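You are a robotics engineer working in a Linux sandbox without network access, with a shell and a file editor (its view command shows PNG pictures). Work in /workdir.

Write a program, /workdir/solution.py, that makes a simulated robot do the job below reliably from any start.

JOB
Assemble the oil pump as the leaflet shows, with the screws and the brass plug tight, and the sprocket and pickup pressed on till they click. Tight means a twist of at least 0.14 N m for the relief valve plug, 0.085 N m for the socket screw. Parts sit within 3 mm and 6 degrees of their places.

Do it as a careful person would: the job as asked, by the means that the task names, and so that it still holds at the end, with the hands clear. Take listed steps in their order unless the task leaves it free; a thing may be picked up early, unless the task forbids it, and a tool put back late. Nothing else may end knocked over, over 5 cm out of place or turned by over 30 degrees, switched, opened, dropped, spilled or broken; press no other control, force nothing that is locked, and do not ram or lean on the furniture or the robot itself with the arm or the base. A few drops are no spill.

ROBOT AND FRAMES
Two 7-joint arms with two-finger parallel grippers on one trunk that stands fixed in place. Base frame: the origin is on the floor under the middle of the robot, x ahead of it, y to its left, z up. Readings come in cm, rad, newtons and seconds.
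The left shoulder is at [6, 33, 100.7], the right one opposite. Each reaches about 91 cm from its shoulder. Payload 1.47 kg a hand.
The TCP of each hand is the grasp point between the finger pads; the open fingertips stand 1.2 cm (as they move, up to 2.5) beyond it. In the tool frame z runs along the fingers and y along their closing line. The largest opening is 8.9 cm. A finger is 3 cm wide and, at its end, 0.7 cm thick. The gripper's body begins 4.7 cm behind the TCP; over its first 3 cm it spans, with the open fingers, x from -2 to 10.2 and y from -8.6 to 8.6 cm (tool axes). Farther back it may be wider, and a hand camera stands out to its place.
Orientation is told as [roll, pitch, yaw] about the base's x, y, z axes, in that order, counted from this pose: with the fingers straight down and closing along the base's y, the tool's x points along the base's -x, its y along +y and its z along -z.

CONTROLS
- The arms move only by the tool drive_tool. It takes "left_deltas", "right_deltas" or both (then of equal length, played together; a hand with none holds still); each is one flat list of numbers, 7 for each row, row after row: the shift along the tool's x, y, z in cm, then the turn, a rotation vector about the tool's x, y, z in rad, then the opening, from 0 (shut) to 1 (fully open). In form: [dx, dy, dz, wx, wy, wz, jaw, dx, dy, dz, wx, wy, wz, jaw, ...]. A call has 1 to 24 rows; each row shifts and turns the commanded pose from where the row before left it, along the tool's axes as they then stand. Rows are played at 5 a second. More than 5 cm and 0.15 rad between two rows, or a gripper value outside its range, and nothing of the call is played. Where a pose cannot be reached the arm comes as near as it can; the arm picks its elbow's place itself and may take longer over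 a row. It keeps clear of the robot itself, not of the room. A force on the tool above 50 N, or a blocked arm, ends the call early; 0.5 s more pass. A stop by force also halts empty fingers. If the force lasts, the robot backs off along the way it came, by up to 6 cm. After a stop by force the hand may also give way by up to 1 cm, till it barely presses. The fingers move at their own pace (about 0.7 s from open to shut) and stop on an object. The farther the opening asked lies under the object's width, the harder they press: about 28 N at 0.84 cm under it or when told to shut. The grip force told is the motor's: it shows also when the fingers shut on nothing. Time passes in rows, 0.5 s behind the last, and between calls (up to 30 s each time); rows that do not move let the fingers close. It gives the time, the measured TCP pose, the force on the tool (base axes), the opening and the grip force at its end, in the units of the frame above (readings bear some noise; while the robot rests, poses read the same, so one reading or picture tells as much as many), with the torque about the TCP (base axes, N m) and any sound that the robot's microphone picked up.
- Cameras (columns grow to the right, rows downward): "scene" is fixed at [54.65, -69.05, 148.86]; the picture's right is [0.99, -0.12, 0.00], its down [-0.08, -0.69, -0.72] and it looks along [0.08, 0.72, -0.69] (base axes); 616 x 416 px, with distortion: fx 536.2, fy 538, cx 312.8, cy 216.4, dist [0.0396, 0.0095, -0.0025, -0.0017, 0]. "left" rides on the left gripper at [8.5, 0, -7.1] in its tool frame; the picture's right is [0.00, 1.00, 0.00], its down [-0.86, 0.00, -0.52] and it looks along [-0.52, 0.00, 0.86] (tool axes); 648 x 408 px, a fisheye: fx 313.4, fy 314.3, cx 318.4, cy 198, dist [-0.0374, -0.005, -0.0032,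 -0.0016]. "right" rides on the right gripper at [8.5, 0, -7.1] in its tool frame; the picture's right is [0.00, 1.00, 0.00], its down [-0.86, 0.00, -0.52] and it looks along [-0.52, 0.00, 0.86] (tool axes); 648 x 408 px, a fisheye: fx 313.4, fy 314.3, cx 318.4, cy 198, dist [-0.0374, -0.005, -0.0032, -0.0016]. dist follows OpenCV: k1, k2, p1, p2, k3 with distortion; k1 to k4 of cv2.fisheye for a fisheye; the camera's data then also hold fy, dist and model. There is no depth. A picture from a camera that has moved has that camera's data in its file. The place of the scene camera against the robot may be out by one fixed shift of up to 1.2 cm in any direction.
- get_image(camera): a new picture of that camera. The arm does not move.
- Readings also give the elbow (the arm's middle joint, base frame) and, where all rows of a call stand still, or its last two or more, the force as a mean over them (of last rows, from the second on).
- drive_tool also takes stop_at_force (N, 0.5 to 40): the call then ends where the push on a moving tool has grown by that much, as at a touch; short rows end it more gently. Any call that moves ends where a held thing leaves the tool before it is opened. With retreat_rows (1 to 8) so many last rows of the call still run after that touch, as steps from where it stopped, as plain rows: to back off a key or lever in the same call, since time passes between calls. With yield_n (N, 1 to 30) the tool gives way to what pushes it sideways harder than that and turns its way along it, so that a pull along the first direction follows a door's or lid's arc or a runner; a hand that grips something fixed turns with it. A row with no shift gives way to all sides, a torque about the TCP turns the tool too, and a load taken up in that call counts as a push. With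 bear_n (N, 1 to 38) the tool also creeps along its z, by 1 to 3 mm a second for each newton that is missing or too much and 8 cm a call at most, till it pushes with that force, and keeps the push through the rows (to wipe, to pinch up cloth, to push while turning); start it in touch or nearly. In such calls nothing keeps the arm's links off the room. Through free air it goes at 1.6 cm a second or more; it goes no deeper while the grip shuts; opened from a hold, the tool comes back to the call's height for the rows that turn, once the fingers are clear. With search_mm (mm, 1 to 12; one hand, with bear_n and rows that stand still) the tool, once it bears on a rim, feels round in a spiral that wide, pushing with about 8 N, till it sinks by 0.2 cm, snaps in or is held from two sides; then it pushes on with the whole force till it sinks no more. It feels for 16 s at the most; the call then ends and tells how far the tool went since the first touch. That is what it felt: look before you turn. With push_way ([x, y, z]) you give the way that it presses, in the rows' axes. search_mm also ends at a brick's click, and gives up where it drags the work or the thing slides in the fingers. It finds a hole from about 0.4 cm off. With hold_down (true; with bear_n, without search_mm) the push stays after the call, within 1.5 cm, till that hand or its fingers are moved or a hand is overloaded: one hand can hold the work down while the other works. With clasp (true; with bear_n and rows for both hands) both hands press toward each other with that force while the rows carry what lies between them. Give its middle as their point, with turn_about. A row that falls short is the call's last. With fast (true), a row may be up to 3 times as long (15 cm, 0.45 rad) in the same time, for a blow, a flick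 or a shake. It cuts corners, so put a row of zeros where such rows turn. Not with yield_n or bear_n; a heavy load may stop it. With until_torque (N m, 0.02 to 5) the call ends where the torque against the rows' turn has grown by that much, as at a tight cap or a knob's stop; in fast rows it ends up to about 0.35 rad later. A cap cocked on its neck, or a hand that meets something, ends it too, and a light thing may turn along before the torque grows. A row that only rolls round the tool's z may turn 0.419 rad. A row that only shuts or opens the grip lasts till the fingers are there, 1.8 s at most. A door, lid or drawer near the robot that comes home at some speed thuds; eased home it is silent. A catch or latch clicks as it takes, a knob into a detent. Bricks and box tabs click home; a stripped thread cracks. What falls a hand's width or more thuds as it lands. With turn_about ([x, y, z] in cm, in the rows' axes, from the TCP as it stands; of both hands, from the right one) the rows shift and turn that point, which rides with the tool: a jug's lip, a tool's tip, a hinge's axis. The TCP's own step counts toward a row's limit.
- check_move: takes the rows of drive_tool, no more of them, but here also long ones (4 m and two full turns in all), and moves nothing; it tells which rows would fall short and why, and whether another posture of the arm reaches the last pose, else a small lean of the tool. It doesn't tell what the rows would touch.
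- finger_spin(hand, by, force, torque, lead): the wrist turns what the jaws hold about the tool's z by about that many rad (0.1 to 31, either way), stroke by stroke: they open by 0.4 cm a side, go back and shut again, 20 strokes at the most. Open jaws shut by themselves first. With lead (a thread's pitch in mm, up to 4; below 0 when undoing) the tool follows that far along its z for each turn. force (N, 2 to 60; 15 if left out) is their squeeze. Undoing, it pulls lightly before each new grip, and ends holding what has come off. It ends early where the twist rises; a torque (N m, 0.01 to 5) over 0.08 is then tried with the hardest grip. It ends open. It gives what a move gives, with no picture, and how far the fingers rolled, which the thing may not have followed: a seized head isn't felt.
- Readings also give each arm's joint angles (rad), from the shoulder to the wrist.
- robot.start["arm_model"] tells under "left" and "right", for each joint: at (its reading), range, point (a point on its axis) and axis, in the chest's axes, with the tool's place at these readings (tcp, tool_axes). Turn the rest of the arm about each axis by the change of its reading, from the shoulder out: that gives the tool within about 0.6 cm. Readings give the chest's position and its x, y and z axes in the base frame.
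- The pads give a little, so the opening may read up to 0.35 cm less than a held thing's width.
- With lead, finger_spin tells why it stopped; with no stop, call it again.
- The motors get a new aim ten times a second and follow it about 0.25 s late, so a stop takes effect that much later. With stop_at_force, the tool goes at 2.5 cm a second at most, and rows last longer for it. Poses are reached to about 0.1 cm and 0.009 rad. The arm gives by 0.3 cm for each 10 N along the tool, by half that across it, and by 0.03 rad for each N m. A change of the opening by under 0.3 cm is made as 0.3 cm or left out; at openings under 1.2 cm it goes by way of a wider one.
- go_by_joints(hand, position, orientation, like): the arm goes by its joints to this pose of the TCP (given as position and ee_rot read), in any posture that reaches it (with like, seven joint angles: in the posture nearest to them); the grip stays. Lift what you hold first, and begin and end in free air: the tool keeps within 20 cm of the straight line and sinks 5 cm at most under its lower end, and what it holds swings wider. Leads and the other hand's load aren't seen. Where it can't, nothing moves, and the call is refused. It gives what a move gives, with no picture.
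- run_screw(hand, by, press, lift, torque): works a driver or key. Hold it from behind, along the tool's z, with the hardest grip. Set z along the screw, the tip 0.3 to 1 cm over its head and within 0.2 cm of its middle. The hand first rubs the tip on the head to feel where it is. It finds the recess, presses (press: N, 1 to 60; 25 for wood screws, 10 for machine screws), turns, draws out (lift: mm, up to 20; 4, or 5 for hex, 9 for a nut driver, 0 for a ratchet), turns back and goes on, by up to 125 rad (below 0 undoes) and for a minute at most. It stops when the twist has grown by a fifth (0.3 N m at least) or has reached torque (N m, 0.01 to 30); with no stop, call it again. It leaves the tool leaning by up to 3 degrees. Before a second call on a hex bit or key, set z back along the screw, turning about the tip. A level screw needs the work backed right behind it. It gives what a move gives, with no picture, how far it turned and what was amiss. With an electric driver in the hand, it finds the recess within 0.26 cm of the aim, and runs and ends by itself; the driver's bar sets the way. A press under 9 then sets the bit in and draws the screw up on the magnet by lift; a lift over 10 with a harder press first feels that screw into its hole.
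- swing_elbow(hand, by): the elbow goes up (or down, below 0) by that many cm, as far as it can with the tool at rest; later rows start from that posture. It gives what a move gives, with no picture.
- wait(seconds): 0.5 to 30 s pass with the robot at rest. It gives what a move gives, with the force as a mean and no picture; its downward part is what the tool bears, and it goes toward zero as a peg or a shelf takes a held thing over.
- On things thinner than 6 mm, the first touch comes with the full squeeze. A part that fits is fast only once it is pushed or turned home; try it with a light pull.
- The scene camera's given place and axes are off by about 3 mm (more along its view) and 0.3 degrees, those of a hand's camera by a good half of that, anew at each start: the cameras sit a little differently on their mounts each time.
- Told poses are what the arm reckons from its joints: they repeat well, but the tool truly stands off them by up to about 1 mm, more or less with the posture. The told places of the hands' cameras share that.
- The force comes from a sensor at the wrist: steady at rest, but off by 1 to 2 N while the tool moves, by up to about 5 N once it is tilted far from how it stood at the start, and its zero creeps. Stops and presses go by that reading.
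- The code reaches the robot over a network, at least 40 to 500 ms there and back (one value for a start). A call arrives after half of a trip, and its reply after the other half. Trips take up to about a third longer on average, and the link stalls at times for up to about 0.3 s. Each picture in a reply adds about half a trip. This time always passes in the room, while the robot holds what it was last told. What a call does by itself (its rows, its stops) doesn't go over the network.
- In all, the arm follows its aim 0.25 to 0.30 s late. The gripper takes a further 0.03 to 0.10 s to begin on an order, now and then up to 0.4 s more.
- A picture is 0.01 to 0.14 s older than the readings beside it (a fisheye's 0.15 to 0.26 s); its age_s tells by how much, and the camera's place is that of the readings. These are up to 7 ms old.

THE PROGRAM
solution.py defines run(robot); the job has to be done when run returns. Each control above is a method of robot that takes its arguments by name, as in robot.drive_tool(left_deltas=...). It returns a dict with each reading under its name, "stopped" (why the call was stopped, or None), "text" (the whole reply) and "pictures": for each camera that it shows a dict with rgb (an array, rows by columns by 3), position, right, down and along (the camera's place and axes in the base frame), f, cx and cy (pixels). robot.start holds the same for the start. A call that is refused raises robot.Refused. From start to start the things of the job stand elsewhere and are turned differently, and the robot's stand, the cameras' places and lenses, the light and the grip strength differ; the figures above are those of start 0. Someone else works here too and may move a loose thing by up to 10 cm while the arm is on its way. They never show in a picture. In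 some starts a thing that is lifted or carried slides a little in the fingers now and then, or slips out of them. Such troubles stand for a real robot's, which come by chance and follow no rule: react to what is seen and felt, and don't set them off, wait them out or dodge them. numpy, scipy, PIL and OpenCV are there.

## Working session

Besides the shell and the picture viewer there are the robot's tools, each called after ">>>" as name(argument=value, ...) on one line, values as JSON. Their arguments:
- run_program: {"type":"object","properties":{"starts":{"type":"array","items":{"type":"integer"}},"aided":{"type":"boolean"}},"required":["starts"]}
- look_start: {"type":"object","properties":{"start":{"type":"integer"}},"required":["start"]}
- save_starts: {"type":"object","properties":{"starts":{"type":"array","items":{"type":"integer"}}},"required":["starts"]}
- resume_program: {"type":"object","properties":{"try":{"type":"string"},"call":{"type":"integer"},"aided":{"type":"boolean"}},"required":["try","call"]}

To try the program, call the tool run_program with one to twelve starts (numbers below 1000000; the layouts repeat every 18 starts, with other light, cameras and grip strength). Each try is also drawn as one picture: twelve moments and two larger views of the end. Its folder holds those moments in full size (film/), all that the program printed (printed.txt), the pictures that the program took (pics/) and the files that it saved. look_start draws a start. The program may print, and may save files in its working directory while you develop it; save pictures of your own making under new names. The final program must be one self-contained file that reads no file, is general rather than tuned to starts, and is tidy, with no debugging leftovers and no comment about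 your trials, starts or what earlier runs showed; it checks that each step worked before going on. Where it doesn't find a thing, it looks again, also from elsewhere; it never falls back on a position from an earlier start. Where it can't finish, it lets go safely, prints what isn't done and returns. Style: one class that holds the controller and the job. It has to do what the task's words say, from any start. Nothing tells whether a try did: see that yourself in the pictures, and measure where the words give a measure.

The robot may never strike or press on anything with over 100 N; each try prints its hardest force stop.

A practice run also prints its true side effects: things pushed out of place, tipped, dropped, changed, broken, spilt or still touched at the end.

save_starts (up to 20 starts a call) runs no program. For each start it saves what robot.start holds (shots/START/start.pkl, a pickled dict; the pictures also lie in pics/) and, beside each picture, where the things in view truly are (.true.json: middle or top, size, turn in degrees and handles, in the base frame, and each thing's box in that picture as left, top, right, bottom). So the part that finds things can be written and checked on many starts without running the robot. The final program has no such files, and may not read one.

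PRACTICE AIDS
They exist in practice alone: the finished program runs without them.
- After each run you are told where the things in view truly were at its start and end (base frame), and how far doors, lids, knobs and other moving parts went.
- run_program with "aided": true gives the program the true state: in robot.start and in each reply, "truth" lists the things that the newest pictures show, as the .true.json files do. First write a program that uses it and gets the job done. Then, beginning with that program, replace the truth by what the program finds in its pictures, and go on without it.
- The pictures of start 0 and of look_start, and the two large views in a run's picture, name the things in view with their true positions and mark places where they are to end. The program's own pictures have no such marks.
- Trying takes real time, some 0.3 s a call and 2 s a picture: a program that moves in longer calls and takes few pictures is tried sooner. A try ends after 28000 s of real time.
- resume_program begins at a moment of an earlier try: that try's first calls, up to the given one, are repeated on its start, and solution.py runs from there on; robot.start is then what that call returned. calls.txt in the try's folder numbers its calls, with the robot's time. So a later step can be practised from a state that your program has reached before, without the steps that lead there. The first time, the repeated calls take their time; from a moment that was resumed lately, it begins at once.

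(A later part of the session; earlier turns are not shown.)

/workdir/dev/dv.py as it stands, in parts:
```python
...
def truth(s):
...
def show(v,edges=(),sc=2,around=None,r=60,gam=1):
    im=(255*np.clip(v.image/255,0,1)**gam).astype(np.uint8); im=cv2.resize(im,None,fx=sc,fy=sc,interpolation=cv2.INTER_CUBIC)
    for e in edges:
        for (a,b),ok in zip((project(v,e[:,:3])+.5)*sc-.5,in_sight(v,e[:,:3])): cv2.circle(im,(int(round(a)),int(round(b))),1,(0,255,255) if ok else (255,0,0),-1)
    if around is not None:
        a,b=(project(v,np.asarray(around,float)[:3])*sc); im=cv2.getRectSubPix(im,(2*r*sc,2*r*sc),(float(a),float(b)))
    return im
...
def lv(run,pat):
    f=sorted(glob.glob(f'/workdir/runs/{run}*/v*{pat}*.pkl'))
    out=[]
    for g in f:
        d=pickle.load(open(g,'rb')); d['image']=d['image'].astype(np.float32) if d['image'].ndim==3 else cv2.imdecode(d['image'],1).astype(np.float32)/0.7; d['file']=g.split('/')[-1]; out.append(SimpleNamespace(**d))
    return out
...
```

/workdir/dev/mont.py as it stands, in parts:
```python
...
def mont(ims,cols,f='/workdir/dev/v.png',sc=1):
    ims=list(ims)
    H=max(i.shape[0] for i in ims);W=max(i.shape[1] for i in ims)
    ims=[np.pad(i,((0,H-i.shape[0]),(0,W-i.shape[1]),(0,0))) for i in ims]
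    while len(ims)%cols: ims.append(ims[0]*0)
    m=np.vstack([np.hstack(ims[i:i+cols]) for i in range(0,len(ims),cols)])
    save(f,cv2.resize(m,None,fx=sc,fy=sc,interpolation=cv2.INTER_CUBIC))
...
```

```bash
cd /workdir/dev; sed -n 431,900p p3_job.py
```

```text
        """Draws the next such part out of its rack, with the hand turned by turn against the rack."""
        rack = next(rack for rack, layout in RACKS.items() if name in layout)
        (_, height, width), spot, top = GRIPS[name], self.stock[name][0], SHAPES[name][-1][4]
        floor, local = BLOCK_FLOOR if name == "key" else RACK_FLOOR, [across, 0, fingertip(width)]

        def target(z, turn=turn):
            pose = self.where[rack]
            return aim(at(pose, spot, floor + z), in_range(hand, pose, pose[3] + turn), local=local)

        self.opening[hand] = 5.0
        self.approach(hand, rack, lambda: target(top + 2.0))
        self.set_opening(hand, width + (1.4 if name == "key" else 0.9))
        self.descend(hand, target(height))
        self.settle(hand, target(height).goal, local, 0.08)
        self.grip(hand, name, np.append(target(0).goal, self.where[rack][3] if name == "key" else target(0).yaw))
        self.stock[name].pop(0)
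        self.shift(hand, 0.5 * UP, 0.25)
        self.shift(hand, (4.0 if name == "key" else 2.0) * UP, 0.6)

    def plan_grip(self, hand, name):
        """The aim for gripping a loose part: in reach, upright if it can be, and with most room."""
        (axis, height, width), pose = GRIPS[name], self.where[name]
        goal, others, body, plans = at(pose, axis, height), self.blocks([name]), hand_points(width + 1.2), []
        if name == "cover":
            others.append(solid(name, pose)[2])
        for turn in np.arange(10) * TOOTH_PITCH if name == "idler gear" else np.arange(24) * PI / 12:
            yaw = in_range(hand, goal, pose[3] + turn)
            aside = abs(yaw - outward(hand, goal))
            for tilt in np.radians([0, 15, 25, 32, 38]):
                plan = aim(goal + UP * 0.7 * np.sin(tilt), yaw, -tilt * heading(yaw), [-0.8 * (tilt > 0), 0, fingertip(width)])
                if aside < (0.7 if tilt else 2.6) and max(stretch(hand, plan.tcp + [[0, 0, 0], [0, 0, 7]], plan.tool)) < MAX_STRETCH:
                    plan.ready = tilt == 0 and (name != "cover" or abs(turn - PI) < 0.01)
                    room = gaps(plan.tcp + body @ plan.tool.T, others).min()
                    plans.append((min(room, 0.7) + 0.3 * plan.ready - 0.5 * tilt - 0.05 * abs(aside - (0 if tilt else 1.7)), plan))
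        if not plans:
            raise RuntimeError(f"the {name} is out of reach")
        return max(plans, key=lambda plan: plan[0])[1]

    def take_loose(self, name):
        """Grips a part that lies on the bench; gives the hand, and whether the grip will do for fitting it."""
        hand, width = nearer_hand(self.where[name]), GRIPS[name][2]
        hand = other(hand) if self.held[hand] else hand
        self.opening[hand] = 6.5
        self.approach(hand, name, lambda: raised(self.plan_grip(hand, name), 3.5))
        plan = self.plan_grip(hand, name)
        self.opening[hand] = width + 1.2
        self.travel(hand, raised(plan, 2.5), [name])
        self.settle(hand, plan.goal + 2.5 * UP, plan.local)
        self.descend(hand, plan)
        pose = self.where[name]
        self.grip(hand, name, np.append(pose[:3], plan.yaw + wrap(pose[3] - plan.yaw, SYMMETRY.get(name, 2 * PI))))
        del self.where[name]
        return hand, plan.ready

    def set_aside(self, hand):
        """Puts the held part down on the nearest free spot that the hand reaches upright."""
        name, (tcp, tool), (origin, axes) = self.held[hand].name, self.pose(hand), self.held_frame(hand)
        pose, (axis, _, width), others = np.r_[origin[:2], self.bench[hand], np.arctan2(axes[1, 0], axes[0, 0])], GRIPS[name], self.blocks()
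        spots = np.stack(np.meshgrid(np.arange(self.work_place[0] - 2.5, 80, 0.5), np.arange(-22, 30, 0.5), [pose[2]]), -1).reshape(-1, 3)
        ways = spots[stretch(hand, spots + at(pose, axis, 10.0) - pose[:3], attitude(0)) < MAX_STRETCH - 1.0] - pose[:3]
        room = gaps(ways[:, None] + footprint(name, pose), others + self.work_room(name)).min(1)
        ways = ways[np.argsort(np.linalg.norm(ways, axis=1) - 10 * np.minimum(room, 2.2))[:600]]
        body = tcp + hand_points(width + 1.2) @ tool.T + pose[:3] - origin
        way = next((way for way in ways if gaps(body + way, others).min() > 0.6), ways[0])
        self.travel(hand, self.poise(hand, pose[:3] + way + 0.7 * UP, pose[3]))
        self.shift(hand, -1.0 * UP, 0.1, stop_at_force=4)
        self.where[name] = pose + np.append(way, 0)
        self.let_go(hand, width + 1.2)
        self.spot(hand, name)

    def fetch(self, name):
        """Lifts a loose part, after setting it down nearer if it is out of easy reach; gives the hand."""
        for _ in range(3):
            hand, ready = self.take_loose(name)
            if ready:
                self.shift(hand, 3.0 * UP, 0.6)
                self.inspect(hand, OUTLINES[name], [0.3, 0.2, 0.2, 0.1, 0.02, 0.05] if name == "cover" else [0.2, 0.03, 0.03, 0.1, 0, 0])
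                return hand
            self.set_aside(hand)
        raise RuntimeError(f"there is no room to grip the {name}")

    # ---------------------------------------------------------------- the housing

    def strayed(self, distance, angle):
        off = self.where["housing"] - self.work_place
        return np.hypot(*off[:2]) > distance or abs(wrap(off[3])) > angle

    def work_room(self, name):
        """The room that a loose part has to leave to the housing and to the hands that move or steady it."""
        start, goal = self.where["housing"], self.work_place
        lane = [np.r_[start[:3] + s * (goal - start)[:3], start[3]] for s in np.linspace(0, 1, 12)] + [goal]
        room = [block for pose in lane for block in solid("housing", pose)]
        room += [(pose, (1.6, 5.3), 0, 0, DECK) for pose in (lane[0], lane[-2], goal)]
        if name != "idler gear" and not self.has("plug"):
            room.append((np.append(at(goal, (-5.0, 0)), goal[3]), (3.0, 7.0), 0.5, 0, DECK))
        return room

    def clear_lane(self):
        """Takes the loose parts out of the housing's way to the work place."""
        for _ in range(5):
            blocking = [name for name in LOOSE if name in self.where
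                        and gaps(footprint(name, self.where[name]), self.work_room(name)).min() < 0.5]
            if not blocking:
                return
            self.set_aside(self.take_loose(blocking[0])[0])

    def body_grip(self, hand):
        pose = self.where["housing"]
        return aim(at(pose, (0, 0), 1.7), in_range(hand, pose, pose[3], PI), local=[0, 0, fingertip(6.8)])

    def drag_housing(self, hand):
        """Slides the housing nearer by its tower, with the hand leant outwards."""
        def target(z):
            pose = self.where["housing"]
            yaw = outward(hand, at(pose, TOWER_AXIS))
            yaw += 0.6 * wrap(pose[3] - PI / 2 - yaw, PI)
            return aim(at(pose, TOWER_AXIS, z), yaw, -0.35 * heading(yaw), [-0.6, 0, fingertip(2.6)])

        self.opening[hand] = 6.5
        self.approach(hand, "housing", lambda: target(TOWER_TOP + 2.5))
        self.set_opening(hand, 3.8)
        grip = target(DECK + 0.65)
        self.descend(hand, grip)
        self.set_opening(hand, 0)
        way = (at(self.work_place, TOWER_AXIS) - grip.goal) * [1, 1, 0]
        self.shift(hand, way, 0.7, stop_at_force=30)
        self.where["housing"] = self.where["housing"] + np.append((self.point(hand, grip.local) - grip.goal)[:2], [0, 0])
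        self.let_go(hand, 4.5, 4.0)

    def bring_housing(self, hand):
        """Sets the housing between the racks, where both hands reach it upright."""
        for _ in range(4):
            self.clear_lane()
            if stretch(hand, self.body_grip(hand).tcp + 6 * UP, attitude(0)) > MAX_STRETCH:
                self.drag_housing(hand)
            self.opening[hand] = FULL_OPEN
            self.approach(hand, "housing", lambda: raised(self.body_grip(hand), 5.3))
            if not self.strayed(1.0, 0.1):
                return
            grip, pose = self.body_grip(hand), self.where["housing"]
            if stretch(hand, grip.tcp, grip.tool) > MAX_STRETCH:
                continue
            self.descend(hand, grip)
            self.set_opening(hand, 0)
            self.shift(hand, 0.4 * UP)
            self.follow(hand, [aim(at(self.work_place, (0, 0), 2.1), grip.yaw + wrap(self.work_place[3] - pose[3]), local=grip.local)], 1.0)
            self.shift(hand, -0.6 * UP, 0.1, stop_at_force=6)
            self.where["housing"] = self.work_place
            self.let_go(hand, FULL_OPEN, 5.3)
        raise RuntimeError("the housing does not get to the work place")

    def hold_housing(self):
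        """Grips the housing's end from the side with the left hand, low enough for the right to work above."""
        def target(back=0.0, z=1.9):
            pose = self.where["housing"]
            return aim(at(pose, (-3.3 - back, 0), z), in_range("left", pose, pose[3] + PI), 0.96 * heading(pose[3]), [0, 0, fingertip(6.8)])

        self.opening["left"] = FULL_OPEN
        self.approach("left", "housing", lambda: target(1.5, 6.4), fitting=True)
        if not self.follow("left", [target()], 0.5, stop_at_force=10):
            raise RuntimeError("the left hand met something on its way to the housing")
        self.set_opening("left", 0)
        self.busy = None

    # ---------------------------------------------------------------- fitting

    def height(self, hand, local):
        return self.point(hand, local)[2] - self.where["housing"][2]

    def insert(self, hand, hole, mouth, depth, turn=0.0, lodged=None, retry_turn=0.0):
        """Lowers the held part's foot by depth from the height mouth into a hole of the housing, or onto a shaft.
        It counts as being in its place once it is in by lodged."""
        held, lodged = self.held[hand], depth / 2 if lodged is None else lodged

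        def target(z):
            pose = self.where["housing"]
            return self.poise(hand, at(pose, hole, z), pose[3] + turn)

        def entered():
            return mouth - self.height(hand, held.foot)

        for _ in range(3):
            self.approach(hand, "housing", lambda: target(max(mouth, DECK) + 1.0), fitting=True)
            self.shift(hand, target(mouth + 0.3).goal - self.point(hand, held.foot), 0.6, stop_at_force=8)
            self.settle(hand, target(mouth + 0.3).goal, held.foot)
            self.shift(hand, (entered() - depth) * UP, 0.15, stop_at_force=6)
            for force in (9, 14):
                if entered() < depth - 0.2:
                    self.press(hand, held.foot, force, self.where["housing"][2] + mouth - depth + 0.1)
                if entered() < lodged and force < 10:
                    self.drive(hand, np.zeros((3, 6)), bear_n=10, search_mm=3)
                if entered() < lodged:
                    break
            else:
                return
            self.shift(hand, (entered() + 0.5) * UP, 0.3)
            turn += retry_turn
        raise RuntimeError(f"the {held.name} does not go into its place")

    def leave(self, hand, hole, top, opening):
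        """Lets go of the part that has been fitted with its top at this height."""
        held = self.held[hand]
        dragged = (self.point(hand, held.foot) - at(self.where["housing"], hole))[:2]
        if np.linalg.norm(dragged) > 0.2:
            self.where["housing"] = self.where["housing"] + np.append(dragged, [0, 0])
        self.fitted.append((held.name, hole, top - max(shape[4] for shape in SHAPES[held.name])))
        self.shift(hand, 0.1 * UP)
        self.let_go(hand, opening)

    def push_home(self, hand, hole, top, limit, across=0.0):
        """Pushes on a fitted part with the shut fingertips; gives how far its top stands above the height top."""
        local, pose = np.array([across, 0, fingertip(0)]), self.where["housing"]
        self.opening[hand] = 0
        self.travel(hand, aim(at(pose, hole, top + 1.6), in_range(hand, pose, pose[3]), local=local))
        if not self.shift(hand, -2.1 * UP, 0.15, stop_at_force=4) and limit:
            self.press(hand, local, limit, pose[2] + top - 0.4)
        excess = self.height(hand, local) - top
        self.shift(hand, 2.0 * UP)
        return excess

    def check_seat(self, name, excess):
        if abs(excess) > 0.3:
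            raise RuntimeError(f"the {name} stands {excess:+.1f} cm off its seat")

    def set_up(self):
        middle = (self.where["pin rack"] + self.where["screw rack"]) / 2
        self.work_place = np.array([middle[0] - 1.5, middle[1] + 1.35, middle[2], -PI / 2])
        self.bring_housing("right")
        for hand in ("right", "left"):
            self.calibrate(hand)

    def fit_spindle(self):
        self.take_racked("left", "spindle", -PI / 2, -1.0)
        self.insert("left", IDLER_AXIS, FLOOR, 0.8)
        self.leave("left", IDLER_AXIS, DECK - 0.1, 1.55)
        self.check_seat("spindle", self.push_home("left", IDLER_AXIS, DECK - 0.1, 0, -1.0))

    def fit_idler(self):
        hand = self.fetch("idler gear")
        self.insert(hand, IDLER_AXIS, DECK, 1.1)
        self.leave(hand, IDLER_AXIS, DECK, 4.6)
        self.check_seat("idler gear", self.push_home(hand, IDLER_AXIS, DECK, 6, -1.0))

    def fit_drive_gear(self):
        self.take_racked("left", "drive gear", -PI / 2)
        self.shift("left", 1.0 * UP)
        self.inspect("left", gear_teeth((0, 0), 3.0), [0.15, 0.03, 0.03, 0.2, 0, 0])
        self.insert("left", DRIVE_AXIS, DECK, 2.9, TOOTH_PITCH / 2, retry_turn=TOOTH_PITCH / 3)
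        self.leave("left", DRIVE_AXIS, SHAFT_TOP, 2.2)
        self.check_seat("drive gear", self.push_home("left", DRIVE_AXIS, SHAFT_TOP, 6))

    def fit_dowel(self):
        hole, across = DOWEL_HOLES[self.has("dowel")], (-0.85, 0.0)[self.has("dowel")]
        self.take_racked("left", "dowel", -PI / 2, across)
        self.insert("left", hole, DECK, 0.8, lodged=0.25)
        self.leave("left", hole, DOWEL_TOP + 0.4, 1.4)
        self.check_seat("dowel", self.push_home("left", hole, DOWEL_TOP, 42, 1.3 * across))

    def fit_in_tower(self, name, depth, top):
        self.take_racked("left", name, -PI / 2)
        self.insert("left", TOWER_AXIS, TOWER_TOP, depth)
        self.leave("left", TOWER_AXIS, top, 1.9)
        self.check_seat(name, self.push_home("left", TOWER_AXIS, TOWER_TOP, 0))

    def fit_plug(self):
        self.hold_housing()
        self.take_racked("right", "plug", -2 * PI / 3)
        self.insert("right", TOWER_AXIS, TOWER_TOP, 0.1, -PI / 2, lodged=-0.1)
        self.fitted.append(("plug", TOWER_AXIS, PLUG_TOP - 2.1))
        self.held["right"] = None
        for _ in range(3):
            self.call("finger_spin", hand="right", by=22, force=15, torque=0.06, lead=2.0)
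            if self.state["stopped"]:
                break
        self.set_opening("right", 0)
        tight = self.twist("right", np.zeros(3), PLUG_TWIST)
        self.let_go("right", 3.6)
        self.rest("right")
        self.let_go("left", FULL_OPEN, 7.0)
        self.check_seat("plug", self.push_home("left", TOWER_AXIS, PLUG_TOP, 0))
        if not tight:
            raise RuntimeError("the plug is not tight")

    def fit_cover(self):
        hand = self.fetch("cover")

        def target(back, z):
            pose = self.where["housing"]
            return self.poise(hand, at(pose, (-back, 0), z), pose[3])

        for _ in range(3):
            self.approach(hand, "housing", lambda: target(9.0, SHAFT_TOP + 0.9), fitting=True)
            self.inspect(hand, OUTLINES["cover"], [0.3, 0.1, 0.2, 0.1, 0.02, 0.05])
            self.follow(hand, [target(0, SHAFT_TOP + 0.9), target(0, SHAFT_TOP + 0.3)])
            bore = self.held[hand].foot + self.held[hand].axes @ np.append(DRIVE_AXIS, 0)
            self.settle(hand, at(self.where["housing"], DRIVE_AXIS, SHAFT_TOP + 0.3), bore)
            for _ in range(4):
                self.shift(hand, (DECK - self.height(hand, bore)) * UP, 0.15, stop_at_force=4)
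                if self.height(hand, bore) > DECK + 0.15:
                    self.press(hand, bore, 10, self.where["housing"][2] + DECK + 0.1)
            if self.height(hand, bore) < DECK + 0.6:
                self.leave(hand, (0, 0), DECK + 2.7, 3.2)
                self.shift(hand, 2.0 * UP)
                return self.check_seat("cover", self.push_home(hand, (1.7, 1.0), DECK + LID, 20))
            self.shift(hand, (SHAFT_TOP + 0.9 - self.height(hand, bore)) * UP, 0.3)
        raise RuntimeError("the cover does not go over the shaft and the dowels")

    def set_screw(self):
        hole = SCREW_HOLES[self.has("screw")]
        self.take_racked("right", "screw", PI, -0.8 * np.sign(hole[1]))
        self.insert("right", hole, DECK + LID, 0.85, -PI / 2)
        self.leave("right", hole, DECK + LID + 1.2, 1.5)

    def gauge_key(self):
        """Measures the key's tip in the hand: its length by a touch on the cover, the rest by eye."""
        def target():
            pose = self.where["housing"]
            return self.poise("right", at(pose, (1.2, 2.0), DECK + LID + 1.0), pose[3])

        held = self.held["right"]
        self.approach("right", "housing", target, fitting=True)
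        if self.shift("right", -1.8 * UP, 0.1, stop_at_force=3):
            raise RuntimeError("the key does not touch the cover")
        held.foot = held.foot + [0, 0, self.height("right", held.foot) - DECK - LID]
        self.shift("right", 0.6 * UP)
        tcp, tool = self.pose("right")
        change, share = fit(self.look("right"), KEY_TIP, np.zeros(4), [0.3, 0.15, 0, 0], (tcp + tool @ held.foot, tool @ attitude(0)))
        if share > 0.4:
            held.foot = held.foot + attitude(0) @ change[:3]

    def run_down(self, hole):
        """Drives a screw home with the key, stroke by stroke, and tightens it."""
        hand, tip, stroke = "right", self.held["right"].foot, 5 * PI / 3
        head, misses = DECK + LID + 1.2, 0

        def target(z):
            place = at(self.where["housing"], hole, z) + np.append(0.12 * (misses > 0) * heading(2.4 * misses), 0)
            return aim(place, outward(hand, place) + 2.4, local=tip)

        self.approach(hand, "housing", lambda: target(head + 0.6), fitting=True)
        self.roll(hand, [(-stroke / 2 - self.wrist(hand)) / 4] * 4, tip)
        for _ in range(22):
            self.settle(hand, target(head + 0.15).goal, tip)
            free = self.roll(hand, [0] * 4 + [0.15] * 8 + [(stroke - 1.2) / 10] * 10, tip, bear_n=4, until_torque=0.06)
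            centred = np.linalg.norm((self.point(hand, tip) - at(self.where["housing"], hole))[:2]) < 0.35
            depth = self.height(hand, tip)
            if not free and centred and depth < DECK + LID + 0.45 and self.twist(hand, tip, SCREW_TWIST):
                return self.shift(hand, 1.5 * UP, 0.3)
            if centred and depth < head - 0.2:
                head = depth + 0.35
            else:
                misses += 1
            self.shift(hand, (head + 0.5 - depth) * UP, 0.3)
            sixths = min(5, round((self.wrist(hand) + stroke / 2) / (PI / 3)))
            self.roll(hand, [-PI / 9] * 3 * sixths + [0], tip)
        raise RuntimeError("a screw does not get tight")

    def tighten_screws(self):
        self.take_racked("right", "key", -PI / 2)
        self.gauge_key()
        for hole in SCREW_HOLES:
            self.run_down(hole)

    def return_key(self):
        hand, tip = "right", self.held["right"].foot

        def target(xy, z):
            pose = self.where["key block"]
            return self.poise(hand, at(pose, xy, z), pose[3])

        for _ in range(3):
            self.approach(hand, "key block", lambda: target((0, -3.0), BLOCK_TOP + 2.0))
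            self.travel(hand, target((0, 0), BLOCK_TOP + 0.8))
            self.settle(hand, target((0, 0), BLOCK_TOP + 0.3).goal, tip)
            for feeling in (False, True):
                if feeling:
                    self.drive(hand, np.zeros((3, 6)), bear_n=5, search_mm=3)
                self.shift(hand, (target((0, 0), BLOCK_FLOOR + 0.05).goal - self.point(hand, tip)) * UP, 0.2, stop_at_force=4)
                if self.point(hand, tip)[2] < target((0, 0), BLOCK_TOP - 2.0).goal[2]:
                    self.stock["key"].append((0.0, 0.0))
                    return self.let_go(hand, 3.0, 4.0)
        raise RuntimeError("the key does not go into its block")

    def snap_home(self, hand, name, hole, top, snaps):
        """Presses a part on till it has clicked."""
        for _ in range(2):
            if self.snaps > snaps or self.push_home(hand, hole, top, 46) > 0.5:
                break
        if self.snaps == snaps:
            raise RuntimeError(f"the {name} has not clicked home")

    def fit_sprocket(self):
        hand, snaps = self.fetch("sprocket"), self.snaps
        self.insert(hand, DRIVE_AXIS, SHAFT_TOP, 1.05, -PI / 2)
        self.leave(hand, DRIVE_AXIS, SPROCKET_TOP, 3.2)
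        self.snap_home(hand, "sprocket", DRIVE_AXIS, SPROCKET_TOP, snaps)

    def fit_pickup(self):
        snaps = self.snaps
        self.take_racked("right", "pickup", PI)
        self.insert("right", PICKUP_AXIS, DECK + 1.6, 1.15, -PI / 2)
        self.leave("right", PICKUP_AXIS, PICKUP_TOP, 4.3)
        self.snap_home("right", "pickup", PICKUP_AXIS, PICKUP_TOP, snaps)

    def wake(self):
        """Unwinds both arms into the posture from which the whole bench is in easy reach."""
        for hand in SIDE:
            self.call("go_by_joints", hand=hand, position=[45.0, 28.0 * SIDE[hand], 100.0], orientation=[0.0, 0.0, PI],
                      like=REST_JOINTS)

    def steps(self):
        return [("ready the arms", self.wake), ("find the parts", self.survey), ("set up the housing", self.set_up),
                ("fit the spindle", self.fit_spindle), ("fit the idler gear", self.fit_idler),
                ("fit the drive gear", self.fit_drive_gear), ("fit the first dowel", self.fit_dowel),
                ("fit the second dowel", self.fit_dowel),
                ("fit the plunger", lambda: self.fit_in_tower("plunger", 0.95, TOWER_TOP - 3.0)),
                ("fit the spring", lambda: self.fit_in_tower("spring", 1.1, TOWER_TOP - 0.8)),
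                ("screw in the plug", self.fit_plug), ("fit the cover", self.fit_cover),
                *[(f"set screw {k + 1}", self.set_screw) for k in range(len(SCREW_HOLES))],
                ("tighten the screws", self.tighten_screws), ("put the key back", self.return_key),
                ("press on the sprocket", self.fit_sprocket), ("press in the pickup", self.fit_pickup)]
```

```bash
cd /workdir/dev; cat harness.py full.py build.py e11.py dv.py mont.py ed.py; nproc; free -g
```

```text
import pickle, base64, time, traceback
np.set_printoptions(precision=2, suppress=True, linewidth=170)
class Dev(PumpAssembly):
    n = 0; tag = ''; done = 0; pics = 0
    def call(self, control, **a):
        self.n += 1
        try: super().call(control, **a)
        finally:
            r = self.state
            stop = (r['stopped'] or '').split(';')[0].replace('the force on the tool changed by as much as was asked', 'touch')
            extra = {k: v for k, v in r.items() if k in ('heard', 'fingers rolled') or 'first touch' in k}
            self.watch(r)
            if stop or extra: print('      [%d %.0fs]' % (self.n, r['clock']), control, stop, extra or '')
    TN = {'spindle': 'idler spindle', 'dowel': 'dowel pin', 'plunger': 'relief plunger', 'spring': 'relief spring', 'cover': 'pump cover', 'screw': 'socket screw',
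          'plug': 'relief valve plug', 'sprocket': 'drive sprocket', 'pickup': 'oil pickup', 'key': 't-handle hex key', 'housing': 'pump housing'}
    def watch(self, r):
        T = r.get('truth') or []
        seen = vars(self).setdefault('seen', {})
        for hand, h in self.held.items():
            ts = [t for t in T if h and t['name'] == self.TN.get(h.name, h.name)]
            if ts:
                o, ax = self.held_frame(hand); c = o + ax[:, 2] * max(s[4] for s in SHAPES[h.name]) / 2
                t = min(ts, key=lambda t: np.linalg.norm(t['centre'] - c)); d = (t['centre'] - c) @ self.pose(hand)[1]
                if not hasattr(h, 'last') or np.linalg.norm(d - h.last[0]) > 0.17 or abs(t['tilt'] - h.last[1]) > 3:
                    print('      true[%d %.0fs]' % (self.n, r['clock']), h.name, d, 'tilt', t['tilt'], 'w', self.width(hand), 'F', r[hand + '_gripper_force']); h.last = d, t['tilt']
        for t in T:
            if t['name'] in ('pump housing', 'pump cover', 'idler gear', 'drive sprocket') and not any(h and self.TN.get(h.name, h.name) == t['name'] for h in self.held.values()):
                c = np.array(t['centre']); old = seen.setdefault(t['name'], c)
                if np.linalg.norm(c - old) > 1.0 and min(np.linalg.norm(c - self.pose(h)[0]) for h in SIDE) > 9: print('      MOVED[%d %.0fs]' % (self.n, r['clock']), t['name'], old, c)
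                seen[t['name']] = c
    def look(self, hand):
        self.n += 1; robot = self.robot; got = {}
        class Tap:
            def __getattr__(s, k): return getattr(robot, k)
            def get_image(s, **a): got.update(robot.get_image(**a)); return got
        self.robot = Tap()
        try: v = super().look(hand)
        finally: self.robot = robot
        d = dict(vars(v)); d['image'] = cv2.imencode('.png', np.clip(v.image * 0.7, 0, 255).astype(np.uint8))[1]
        d.update(truth=got.get('truth'), where=dict(self.where), held=self.held[hand], fitted=list(self.fitted), stock=self.stock, bench=self.bench[hand])
        pickle.dump(d, open('v%04d_%s.pkl' % (self.n, self.tag or (self.held[hand].name if self.held[hand] else '')), 'wb'))
        return v
    def snap(self, hand, tag):
        self.tag = tag; v = self.look(hand); self.tag = ''; return v
    def mark(self, name):
        self.call('wait', seconds=0.5)
        d = {k: v for k, v in vars(self).items() if k not in ('robot', 'state')}
        pickle.dump(d, open('mark_%s.pkl' % name, 'wb')); print('== mark', name, 'call', self.n, 't', self.state['clock'])
    def restore(self):
        if STATE:
            new = self.stock; vars(self).update(pickle.loads(base64.b64decode(STATE)))
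            self.stock = {k: v[len(v) - len(self.stock[k]):] for k, v in new.items()}
    def match(self, view, name, centre, span, yaws, extra=()):
        ms = super().match(view, name, centre, span, yaws, extra)
        for m in ms[:1]:
            if np.ndim(span) == 0 or m.merit > 0.6: print('    match[%d]' % self.n, name, np.max(span), m.pose, '%.2f %.2f' % (m.share, m.merit))
        return ms
    def grip(self, hand, name, pose):
        try: super().grip(hand, name, pose)
        finally: print('   grip', hand, name, self.width(hand), self.force(hand), self.held[hand] and self.held[hand].foot)
        self.snap(hand, 'grip ' + name)
    def inspect(self, hand, edges, slack):
        h = self.held[hand]; f, a = h.foot, h.axes; r = super().inspect(hand, edges, slack)
        print('   inspect', r, h.foot - f, Rotation.from_matrix(h.axes @ a.T).as_rotvec()); return r
    def press(self, hand, local, limit, floor):
        a = self.height(hand, local); super().press(hand, local, limit, floor); print('   press', limit, '%.2f -> %.2f' % (a, self.height(hand, local)), self.force(hand))
    def leave(self, hand, hole, top, opening):
        h = self.held[hand]; print('   leave', h.name, self.point(hand, h.foot) - at(self.where['housing'], hole), self.width(hand)); super().leave(hand, hole, top, opening)
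    def push_home(self, hand, hole, top, limit, across=0.0):
        r = super().push_home(hand, hole, top, limit, across); print('   excess %.2f' % r); return r
    def twist(self, hand, local, torque):
        n = self.n; r = super().twist(hand, local, torque); print('   twist', r, self.n - n, 'z %.2f' % self.height(hand, local)); return r
    def roll(self, hand, angles, local, **o):
        r = super().roll(hand, angles, local, **o)
        if 'bear_n' in o: print('    stroke', (self.point(hand, local) - self.where['housing'][:3]) @ spin(self.where['housing'][3]))
        elif len(angles) == 3: print('%.2f' % self.state[hand + '_wrist_torque'][2], end=' ')
        return r
    def gauge_key(self):
        a = self.held['right'].foot; super().gauge_key(); print('   key', a, self.held['right'].foot)
    def calibrate(self, hand):
        super().calibrate(hand); print('   cal', self.where['housing'], self.mount[hand][:3], self.mount[hand][3:] * 100)
    def plan_grip(self, hand, name):
        p = super().plan_grip(hand, name); print('    plan', hand, name, np.degrees(p.yaw).round(), np.degrees(p.lean).round(), p.ready); return p
def run(robot):
    j=Dev(robot); j.restore(); import sys,io
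    out=sys.stdout; sys.stdout=open('log.txt','w',buffering=1); end='ALL DONE'
    for k,(name,step) in enumerate(j.steps()):
        if k<j.done: continue
        print('##',name)
        try: step()
        except Exception as e:
            end='FAIL %s: %s (call %d)'%(name,e,j.n); print([(t.name,t.lineno) for t in traceback.extract_tb(e.__traceback__)]); j.held={h:None for h in SIDE}
            for h in SIDE: j.snap(h,'fail')
            break
        j.done=k+1; j.mark(str(k+1))
    else: j.rest(j.busy)
    print(end); sys.stdout=out; print(end)
import sys,base64,pickle
D='/workdir/dev/'
src=''.join(open(D+f).read() for f in('p1_geom.py','p2_vision.py','p3_job.py'))
if len(sys.argv)>1:
    st=''
    if len(sys.argv)>2:
        b=open(f'/workdir/runs/{sys.argv[2]}/mark_{sys.argv[3]}.pkl','rb').read(); st=base64.b64encode(b).decode(); print('resume at call',pickle.loads(b)['n'])
    src+=open(D+'harness.py').read()+f'\nSTATE={st!r}\n'+open(D+sys.argv[1]).read()
compile(src,'s','exec'); open('/workdir/solution.py','w').write(src)
class X(Dev):
    dropat=None
    def drive(self, hand, rows, **o):
        if self.dropat is None: return super().drive(hand, rows, **o)
        tcp,tool=self.pose(hand); flat=[i for i,r in enumerate(rows) if np.hypot(*r[:2])>0.5]
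        k=flat[int(self.dropat*len(flat))]; w=self.width(hand); self.dropat=None; self.held[hand]=None
        rows=rows[:k+3]; jaw=np.where(np.arange(len(rows))>=k-1,(w+0.45)/FULL_OPEN,0); self.opening[hand]=w+0.45
        self.call('drive_tool',**{hand+'_deltas':np.c_[rows,jaw][:24].ravel().tolist()}); raise RuntimeError('dropped')
def run(robot):
    j=X(robot); j.wake(); j.survey(); j.set_up(); rng=np.random.default_rng(int(abs(j.where['housing'][0])*1000))
    todo=[('left','spindle',IDLER_AXIS,3.4,0),('left','dowel',DOWEL_HOLES[0],3.4,0),('left','dowel',DOWEL_HOLES[1],3.4,0),('left','plunger',TOWER_AXIS,5.3,0),('left','spring',TOWER_AXIS,5.3,0),
      ('right','plug',TOWER_AXIS,5.3,-PI/2)]+[('right','screw',h,4.2,-PI/2) for h in SCREW_HOLES]+[('right','pickup',PICKUP_AXIS,5.0,-PI/2),('left','drive gear',DRIVE_AXIS,3.4,0.3),('right','key',(1.2,2),4.2,0),
      (None,'idler gear',IDLER_AXIS,3.4,0),(None,'sprocket',DRIVE_AXIS,7.4,-PI/2),(None,'cover',(-9,0),7.3,0)]
    for hand,name,hole,z,turn in todo:
        try:
            if hand: j.take_racked(hand,name,{'plug':-2*PI/3,'screw':PI,'pickup':PI}.get(name,-PI/2))
            else: hand=j.fetch(name)
            H=j.where['housing']; j.dropat=rng.uniform(0.15,0.95); f=j.dropat
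            j.travel(hand,j.poise(hand,at(H,hole,z+1),H[3]+turn))
        except RuntimeError as e:
            if str(e)!='dropped': print('ERR',name,e); j.held={h:None for h in SIDE}; continue
        p=j.pose(hand)[0]; j.shift(hand,6*UP); j.opening[hand]=FULL_OPEN
        c=np.r_[p[:2],74.]
        for t in (-0.9,0.9):
            yaw=outward(hand,c)+t; j.travel(hand,aim(c+15*UP+3*np.append(heading(yaw),0),yaw,-0.3*heading(yaw))); j.snap(hand,'fell '+name)
        ts=[t for t in j.state.get('truth',[]) if t['name']==j.TN.get(name,name)]
        print('DROP',name,'%.2f'%f,p,[(t['centre'],t['tilt']) for t in sorted(ts,key=lambda t:np.linalg.norm(np.subtract(t['centre'],p)[:2]))[:2]])
    j.rest(j.busy)
_run=run
def run(robot):
    import sys; o=sys.stdout; sys.stdout=open('log.txt','w',buffering=1); _run(robot); sys.stdout=o
import sys,json,glob,time; sys.path.insert(0,'/workdir/dev')
from mont import mont,load,save
exec(open('/workdir/dev/p1_geom.py').read()+open('/workdir/dev/p2_vision.py').read()+open('/workdir/dev/p3_job.py').read())
np.set_printoptions(precision=3,suppress=True,linewidth=160)
def mkview(P,h):
    r=P['read']; R=Rotation.from_euler('xyz',r[h+'_ee_rot']).as_matrix()@np.diag([-1.,1,-1])
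    im=cv2.GaussianBlur(P['rgb'].astype(np.float32),(0,0),0.6); im*=110/np.median(im[60:300,120:520].mean(2))
    return SimpleNamespace(image=im,origin=np.array(P['position']),axes=np.stack([P['right'],P['down'],P['along']],1),focal=np.array([P['f'],P['fy']]),centre=np.array([P['cx'],P['cy']]),dist=np.array(P['dist']),tcp=np.array(r[h+'_position']),tool=R,width=r[h+'_grip_width'])
def truth(s):
    T={}
    for c in ['scene','left','right']:
        for t in json.load(open(f'/workdir/shots/{s%18}/pics/000_{c}.true.json'))['things']: T[t['name']]=t
    o={}
    for a,b in(('housing','pump housing'),('cover','pump cover'),('idler gear','idler gear'),('sprocket','drive sprocket')):
        p=np.array([*T[b]['centre'][:2],74,np.radians(T[b]['yaw'])])
        if a=='housing': p[:2]-=1.35*heading(p[3])
        o[a]=p
    o['pin rack']=np.array([61.6,18.5,74,0]);o['screw rack']=np.array([61.5,-23.5,74,0]);o['key block']=np.array([75.55,-26.5,74,0])
    return o
def show(v,edges=(),sc=2,around=None,r=60,gam=1):
    im=(255*np.clip(v.image/255,0,1)**gam).astype(np.uint8); im=cv2.resize(im,None,fx=sc,fy=sc,interpolation=cv2.INTER_CUBIC)
    for e in edges:
        for (a,b),ok in zip((project(v,e[:,:3])+.5)*sc-.5,in_sight(v,e[:,:3])): cv2.circle(im,(int(round(a)),int(round(b))),1,(0,255,255) if ok else (255,0,0),-1)
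    if around is not None:
        a,b=(project(v,np.asarray(around,float)[:3])*sc); im=cv2.getRectSubPix(im,(2*r*sc,2*r*sc),(float(a),float(b)))
    return im
import pickle
def lv(run,pat):
    f=sorted(glob.glob(f'/workdir/runs/{run}*/v*{pat}*.pkl'))
    out=[]
    for g in f:
        d=pickle.load(open(g,'rb')); d['image']=d['image'].astype(np.float32) if d['image'].ndim==3 else cv2.imdecode(d['image'],1).astype(np.float32)/0.7; d['file']=g.split('/')[-1]; out.append(SimpleNamespace(**d))
    return out
def tipview(v,sc=4,r=70,gam=0.7,edges=(),z=2.8):
    im=show(v,edges,sc,v.tcp+v.tool@np.array([0,0,z]),r,gam); cv2.putText(im,v.file[:-4],(4,16),0,0.55,(255,255,0),1); return im
import sys; sys.path.insert(0,'/workdir/dev')
from cam import *
def mont(ims,cols,f='/workdir/dev/v.png',sc=1):
    ims=list(ims)
    H=max(i.shape[0] for i in ims);W=max(i.shape[1] for i in ims)
    ims=[np.pad(i,((0,H-i.shape[0]),(0,W-i.shape[1]),(0,0))) for i in ims]
    while len(ims)%cols: ims.append(ims[0]*0)
    m=np.vstack([np.hstack(ims[i:i+cols]) for i in range(0,len(ims),cols)])
    save(f,cv2.resize(m,None,fx=sc,fy=sc,interpolation=cv2.INTER_CUBIC))
def crop(P,X,r,sc=4,gam=1):
    u,v=proj(P,X); im=cv2.getRectSubPix(P['rgb'],(2*r,2*r),(float(u),float(v)))
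    im=cv2.resize(im,None,fx=sc,fy=sc,interpolation=cv2.INTER_CUBIC)
    return (255*(im/255.)**gam).astype(np.uint8)
class F:
    def __init__(s,f): s.f='/workdir/dev/'+f; s.s=open(s.f).read()
    def R(s,a,b,n=1):
        assert s.s.count(a)==n or (n==0 and a in s.s),(s.s.count(a),a)
        s.s=s.s.replace(a,b); return s
    def between(s,a,b,new):
        i=s.s.index(a); j=s.s.index(b,i); s.s=s.s[:i]+new+s.s[j:]; return s
    def __enter__(s): return s
    def __exit__(s,t,*a):
        if t is None: open(s.f,'w').write(s.s)
2
               total        used        free      shared  buff/cache   available
Mem:               3           0           3           0           0           3
Swap:              0           0           0
```

```bash
cd /workdir; ls runs | tail -30; ls runs/027_start116 | head -80; grep -h DROP runs/027_start11*/log.txt | cut -c1-330 | head -70
```

```text
015_start4
016_start4
017_start4
018_start4
019_start4
020_start4
021_start4
022_start4
023_start100
023_start101
024_start100
024_start101
024_start102
024_start103
025_start100
026_start104
026_start105
026_start106
026_start107
026_start108
026_start109
026_start110
026_start111
026_start112
026_start113
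026_start114
026_start115
027_start116
027_start117
027_start118
calls.txt
film
film.png
log.txt
pics
printed.txt
solution.py
v0005_.pkl
v0009_.pkl
v0012_.pkl
v0015_.pkl
v0028_.pkl
v0031_.pkl
v0034_.pkl
v0037_.pkl
v0041_.pkl
v0044_.pkl
v0047_.pkl
v0050_.pkl
v0058_grip spindle.pkl
v0065_fell spindle.pkl
v0068_fell spindle.pkl
v0071_.pkl
v0079_grip dowel.pkl
v0086_fell dowel.pkl
v0089_fell dowel.pkl
v0092_.pkl
v0100_grip dowel.pkl
v0107_fell dowel.pkl
v0110_fell dowel.pkl
v0113_.pkl
v0121_grip plunger.pkl
v0129_fell plunger.pkl
v0132_fell plunger.pkl
v0135_.pkl
v0143_grip spring.pkl
v0150_fell spring.pkl
v0153_fell spring.pkl
v0157_.pkl
v0165_grip plug.pkl
v0172_fell plug.pkl
v0175_fell plug.pkl
v0178_.pkl
v0187_grip screw.pkl
v0194_fell screw.pkl
v0197_fell screw.pkl
v0200_.pkl
v0208_grip screw.pkl
v0213_.pkl
v0226_grip screw.pkl
v0233_fell screw.pkl
v0236_fell screw.pkl
v0239_.pkl
v0249_grip screw.pkl
v0256_fell screw.pkl
v0259_fell screw.pkl
v0262_.pkl
v0271_grip pickup.pkl
v0278_fell pickup.pkl
v0281_fell pickup.pkl
v0285_.pkl
v0297_.pkl
v0300_.pkl
v0308_grip key.pkl
v0315_fell key.pkl
v0318_fell key.pkl
v0322_.pkl
v0329_grip idler gear.pkl
v0336_.pkl
v0339_.pkl
v0347_grip idler gear.pkl
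v0350_idler gear.pkl
v0355_fell idler gear.pkl
v0358_fell idler gear.pkl
v0362_.pkl
v0369_grip sprocket.pkl
v0376_.pkl
v0379_.pkl
v0386_grip sprocket.pkl
v0389_sprocket.pkl
DROP spindle 0.48 [60.11 -2.82 83.2 ] [([59.8, 12.6, 76.1], 90)]
DROP dowel 0.93 [60.23 -5.62 82.19] [([60.1, -1.5, 75.6], 90), ([59.0, 23.0, 75.9], 0)]
DROP dowel 0.65 [60.12  3.17 82.3 ] [([60.1, -1.5, 75.6], 90), ([59.4, 16.2, 76.7], 0)]
DROP plunger 0.75 [60.29 -7.75 86.01] [([60.6, 6.6, 74.6], 90)]
DROP spring 0.57 [60.65 -3.93 86.27] [([53.0, 7.6, 74.6], 90)]
DROP plug 0.16 [ 62.07 -13.23  83.57] [([63.9, -18.8, 75.8], 0)]
DROP screw 0.89 [62.61 -5.45 83.42] [([61.9, -8.1, 74.4], 81), ([58.9, -21.7, 75.8], 0)]
DROP screw 0.72 [62.75  3.1  84.21] [([61.9, -8.1, 74.4], 81), ([62.8, -11.1, 74.4], 81)]
DROP screw 0.94 [57.64 -5.51 83.43] [([58.5, -9.4, 74.4], 80), ([61.9, -8.1, 74.4], 81)]
DROP pickup 0.22 [59.98 -9.69 88.18] [([63.1, -26.2, 76.7], 79)]
DROP key 0.19 [ 69.96 -15.66  89.76] []
DROP idler gear 0.20 [68.46  7.07 81.92] [([70.4, 8.1, 75.1], 0)]
DROP sprocket 0.23 [67.06 -8.1  83.18] [([71.0, -12.9, 75.7], 39)]
DROP cover 0.22 [63.93 15.85 86.25] [([72.0, 27.9, 75.3], 0)]
DROP spindle 0.86 [60.01 -2.52 83.09] [([61.0, 11.1, 74.6], 90)]
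DROP dowel 0.71 [60.08 -5.17 84.  ] [([57.8, 8.4, 74.4], 90), ([59.0, 23.0, 75.9], 0)]
DROP dowel 0.68 [60.08  3.5  82.45] [([57.8, 8.4, 74.4], 90), ([59.1, 15.0, 75.9], 72)]
DROP plunger 0.49 [61.04  0.17 85.85] [([64.2, 14.5, 75.9], 59)]
DROP spring 0.47 [60.58 -3.64 86.16] [([67.4, 10.4, 74.6], 90)]
DROP plug 0.59 [60.45 -8.7  83.73] [([62.1, -13.4, 75.0], 0)]
DROP screw 0.57 [62.46 -5.16 83.36] [([62.0, -9.1, 74.4], 81), ([58.9, -21.7, 75.8], 0)]
DROP screw 0.77 [57.59  3.55 83.29] [([56.4, -8.0, 74.4], 81), ([62.0, -9.1, 74.4], 81)]
DROP screw 0.35 [61.08 -7.31 84.15] [([62.0, -9.1, 74.4], 81), ([56.4, -8.0, 74.4], 81)]
DROP screw 0.77 [57.51 -5.12 83.39] [([56.4, -8.0, 74.4], 81), ([62.0, -9.1, 74.4], 81)]
DROP pickup 0.30 [59.93 -9.58 88.16] [([62.8, -26.0, 76.7], 78)]
DROP key 0.62 [64.02 -5.73 89.81] []
DROP idler gear 0.77 [60.09 -2.58 82.19] [([66.1, 6.3, 75.1], 0)]
DROP sprocket 0.91 [59.94  0.8  85.32] [([59.4, -1.5, 76.5], 147)]
DROP cover 0.63 [60.11  9.73 85.93] [([70.4, 17.0, 77.4], 24)]
DROP spindle 0.30 [60.03  0.95 83.11] [([57.7, 15.2, 76.1], 90)]
DROP dowel 0.74 [60.21 -5.34 82.22] [([61.0, -2.0, 75.6], 90), ([59.0, 23.0, 75.9], 0)]
DROP dowel 0.57 [60.27  3.51 82.28] [([61.0, -2.0, 75.6], 90), ([57.4, 19.0, 75.9], 90)]
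DROP plunger 0.78 [60.22 -7.61 83.72] [([61.6, 2.8, 78.3], 0)]
DROP spring 0.78 [60.29 -7.63 84.19] [([62.0, 10.4, 74.6], 90)]
DROP plug 0.17 [ 62.1  -13.2   83.65] [([63.9, -18.8, 75.8], 0)]
DROP screw 0.82 [62.7  -5.14 83.25] [([66.1, -9.6, 74.4], 81), ([58.9, -21.7, 75.8], 0)]
DROP screw 0.35 [58.03 -3.96 83.97] [([57.9, -12.3, 74.4], 81), ([66.1, -9.6, 74.4], 81)]
DROP screw 0.29 [61.36 -7.48 84.06] [([66.1, -9.6, 74.4], 81), ([57.9, -12.3, 74.4], 81)]
DROP screw 0.48 [58.04 -9.33 84.09] [([57.9, -12.3, 74.4], 81), ([60.0, -15.5, 75.1], 180)]
DROP pickup 0.44 [59.05 -6.14 87.98] [([55.9, -32.1, 75.2], 79)]
DROP key 0.30 [ 69.36 -14.58  89.74] []
DROP idler gear 0.40 [66.29  4.96 82.01] [([66.8, 5.5, 75.1], 0)]
DROP sprocket 0.33 [66.1  -7.02 83.23] [([71.1, -11.8, 75.8], 44)]
DROP cover 0.74 [60.23  9.65 85.95] [([68.5, 16.7, 76.3], 14)]
```

```bash
cd /workdir/dev; cat > /tmp/a.py <<'E'
exec(open('/workdir/dev/dv.py').read())
ims=[]
for run,pat,k in (('027_start116','fell screw',5),('027_start117','fell spring',0),('027_start118','fell pickup',1),('027_start117','fell key',0),('027_start118','fell dowel',2),('027_start116','fell plunger',1)):
    v=lv(run,pat)[k]; ims.append(show(v,(),1))
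mont(ims,2)
print([ (t['name'],t['centre'],t['tilt']) for t in lv('027_start117','fell key')[0].truth if 'key' in t['name'].lower()])
print(lv('027_start117','fell key')[0].truth[0])
E
python3 /tmp/a.py
```

```text
[]
{'name': 'pump housing', 'centre': [60.0, -2.3, 76.7], 'size': [13.1, 6.8, 5.4], 'yaw': -90.0, 'tilt': 0, 'foot_top_z': [74.0, 79.4]}
```

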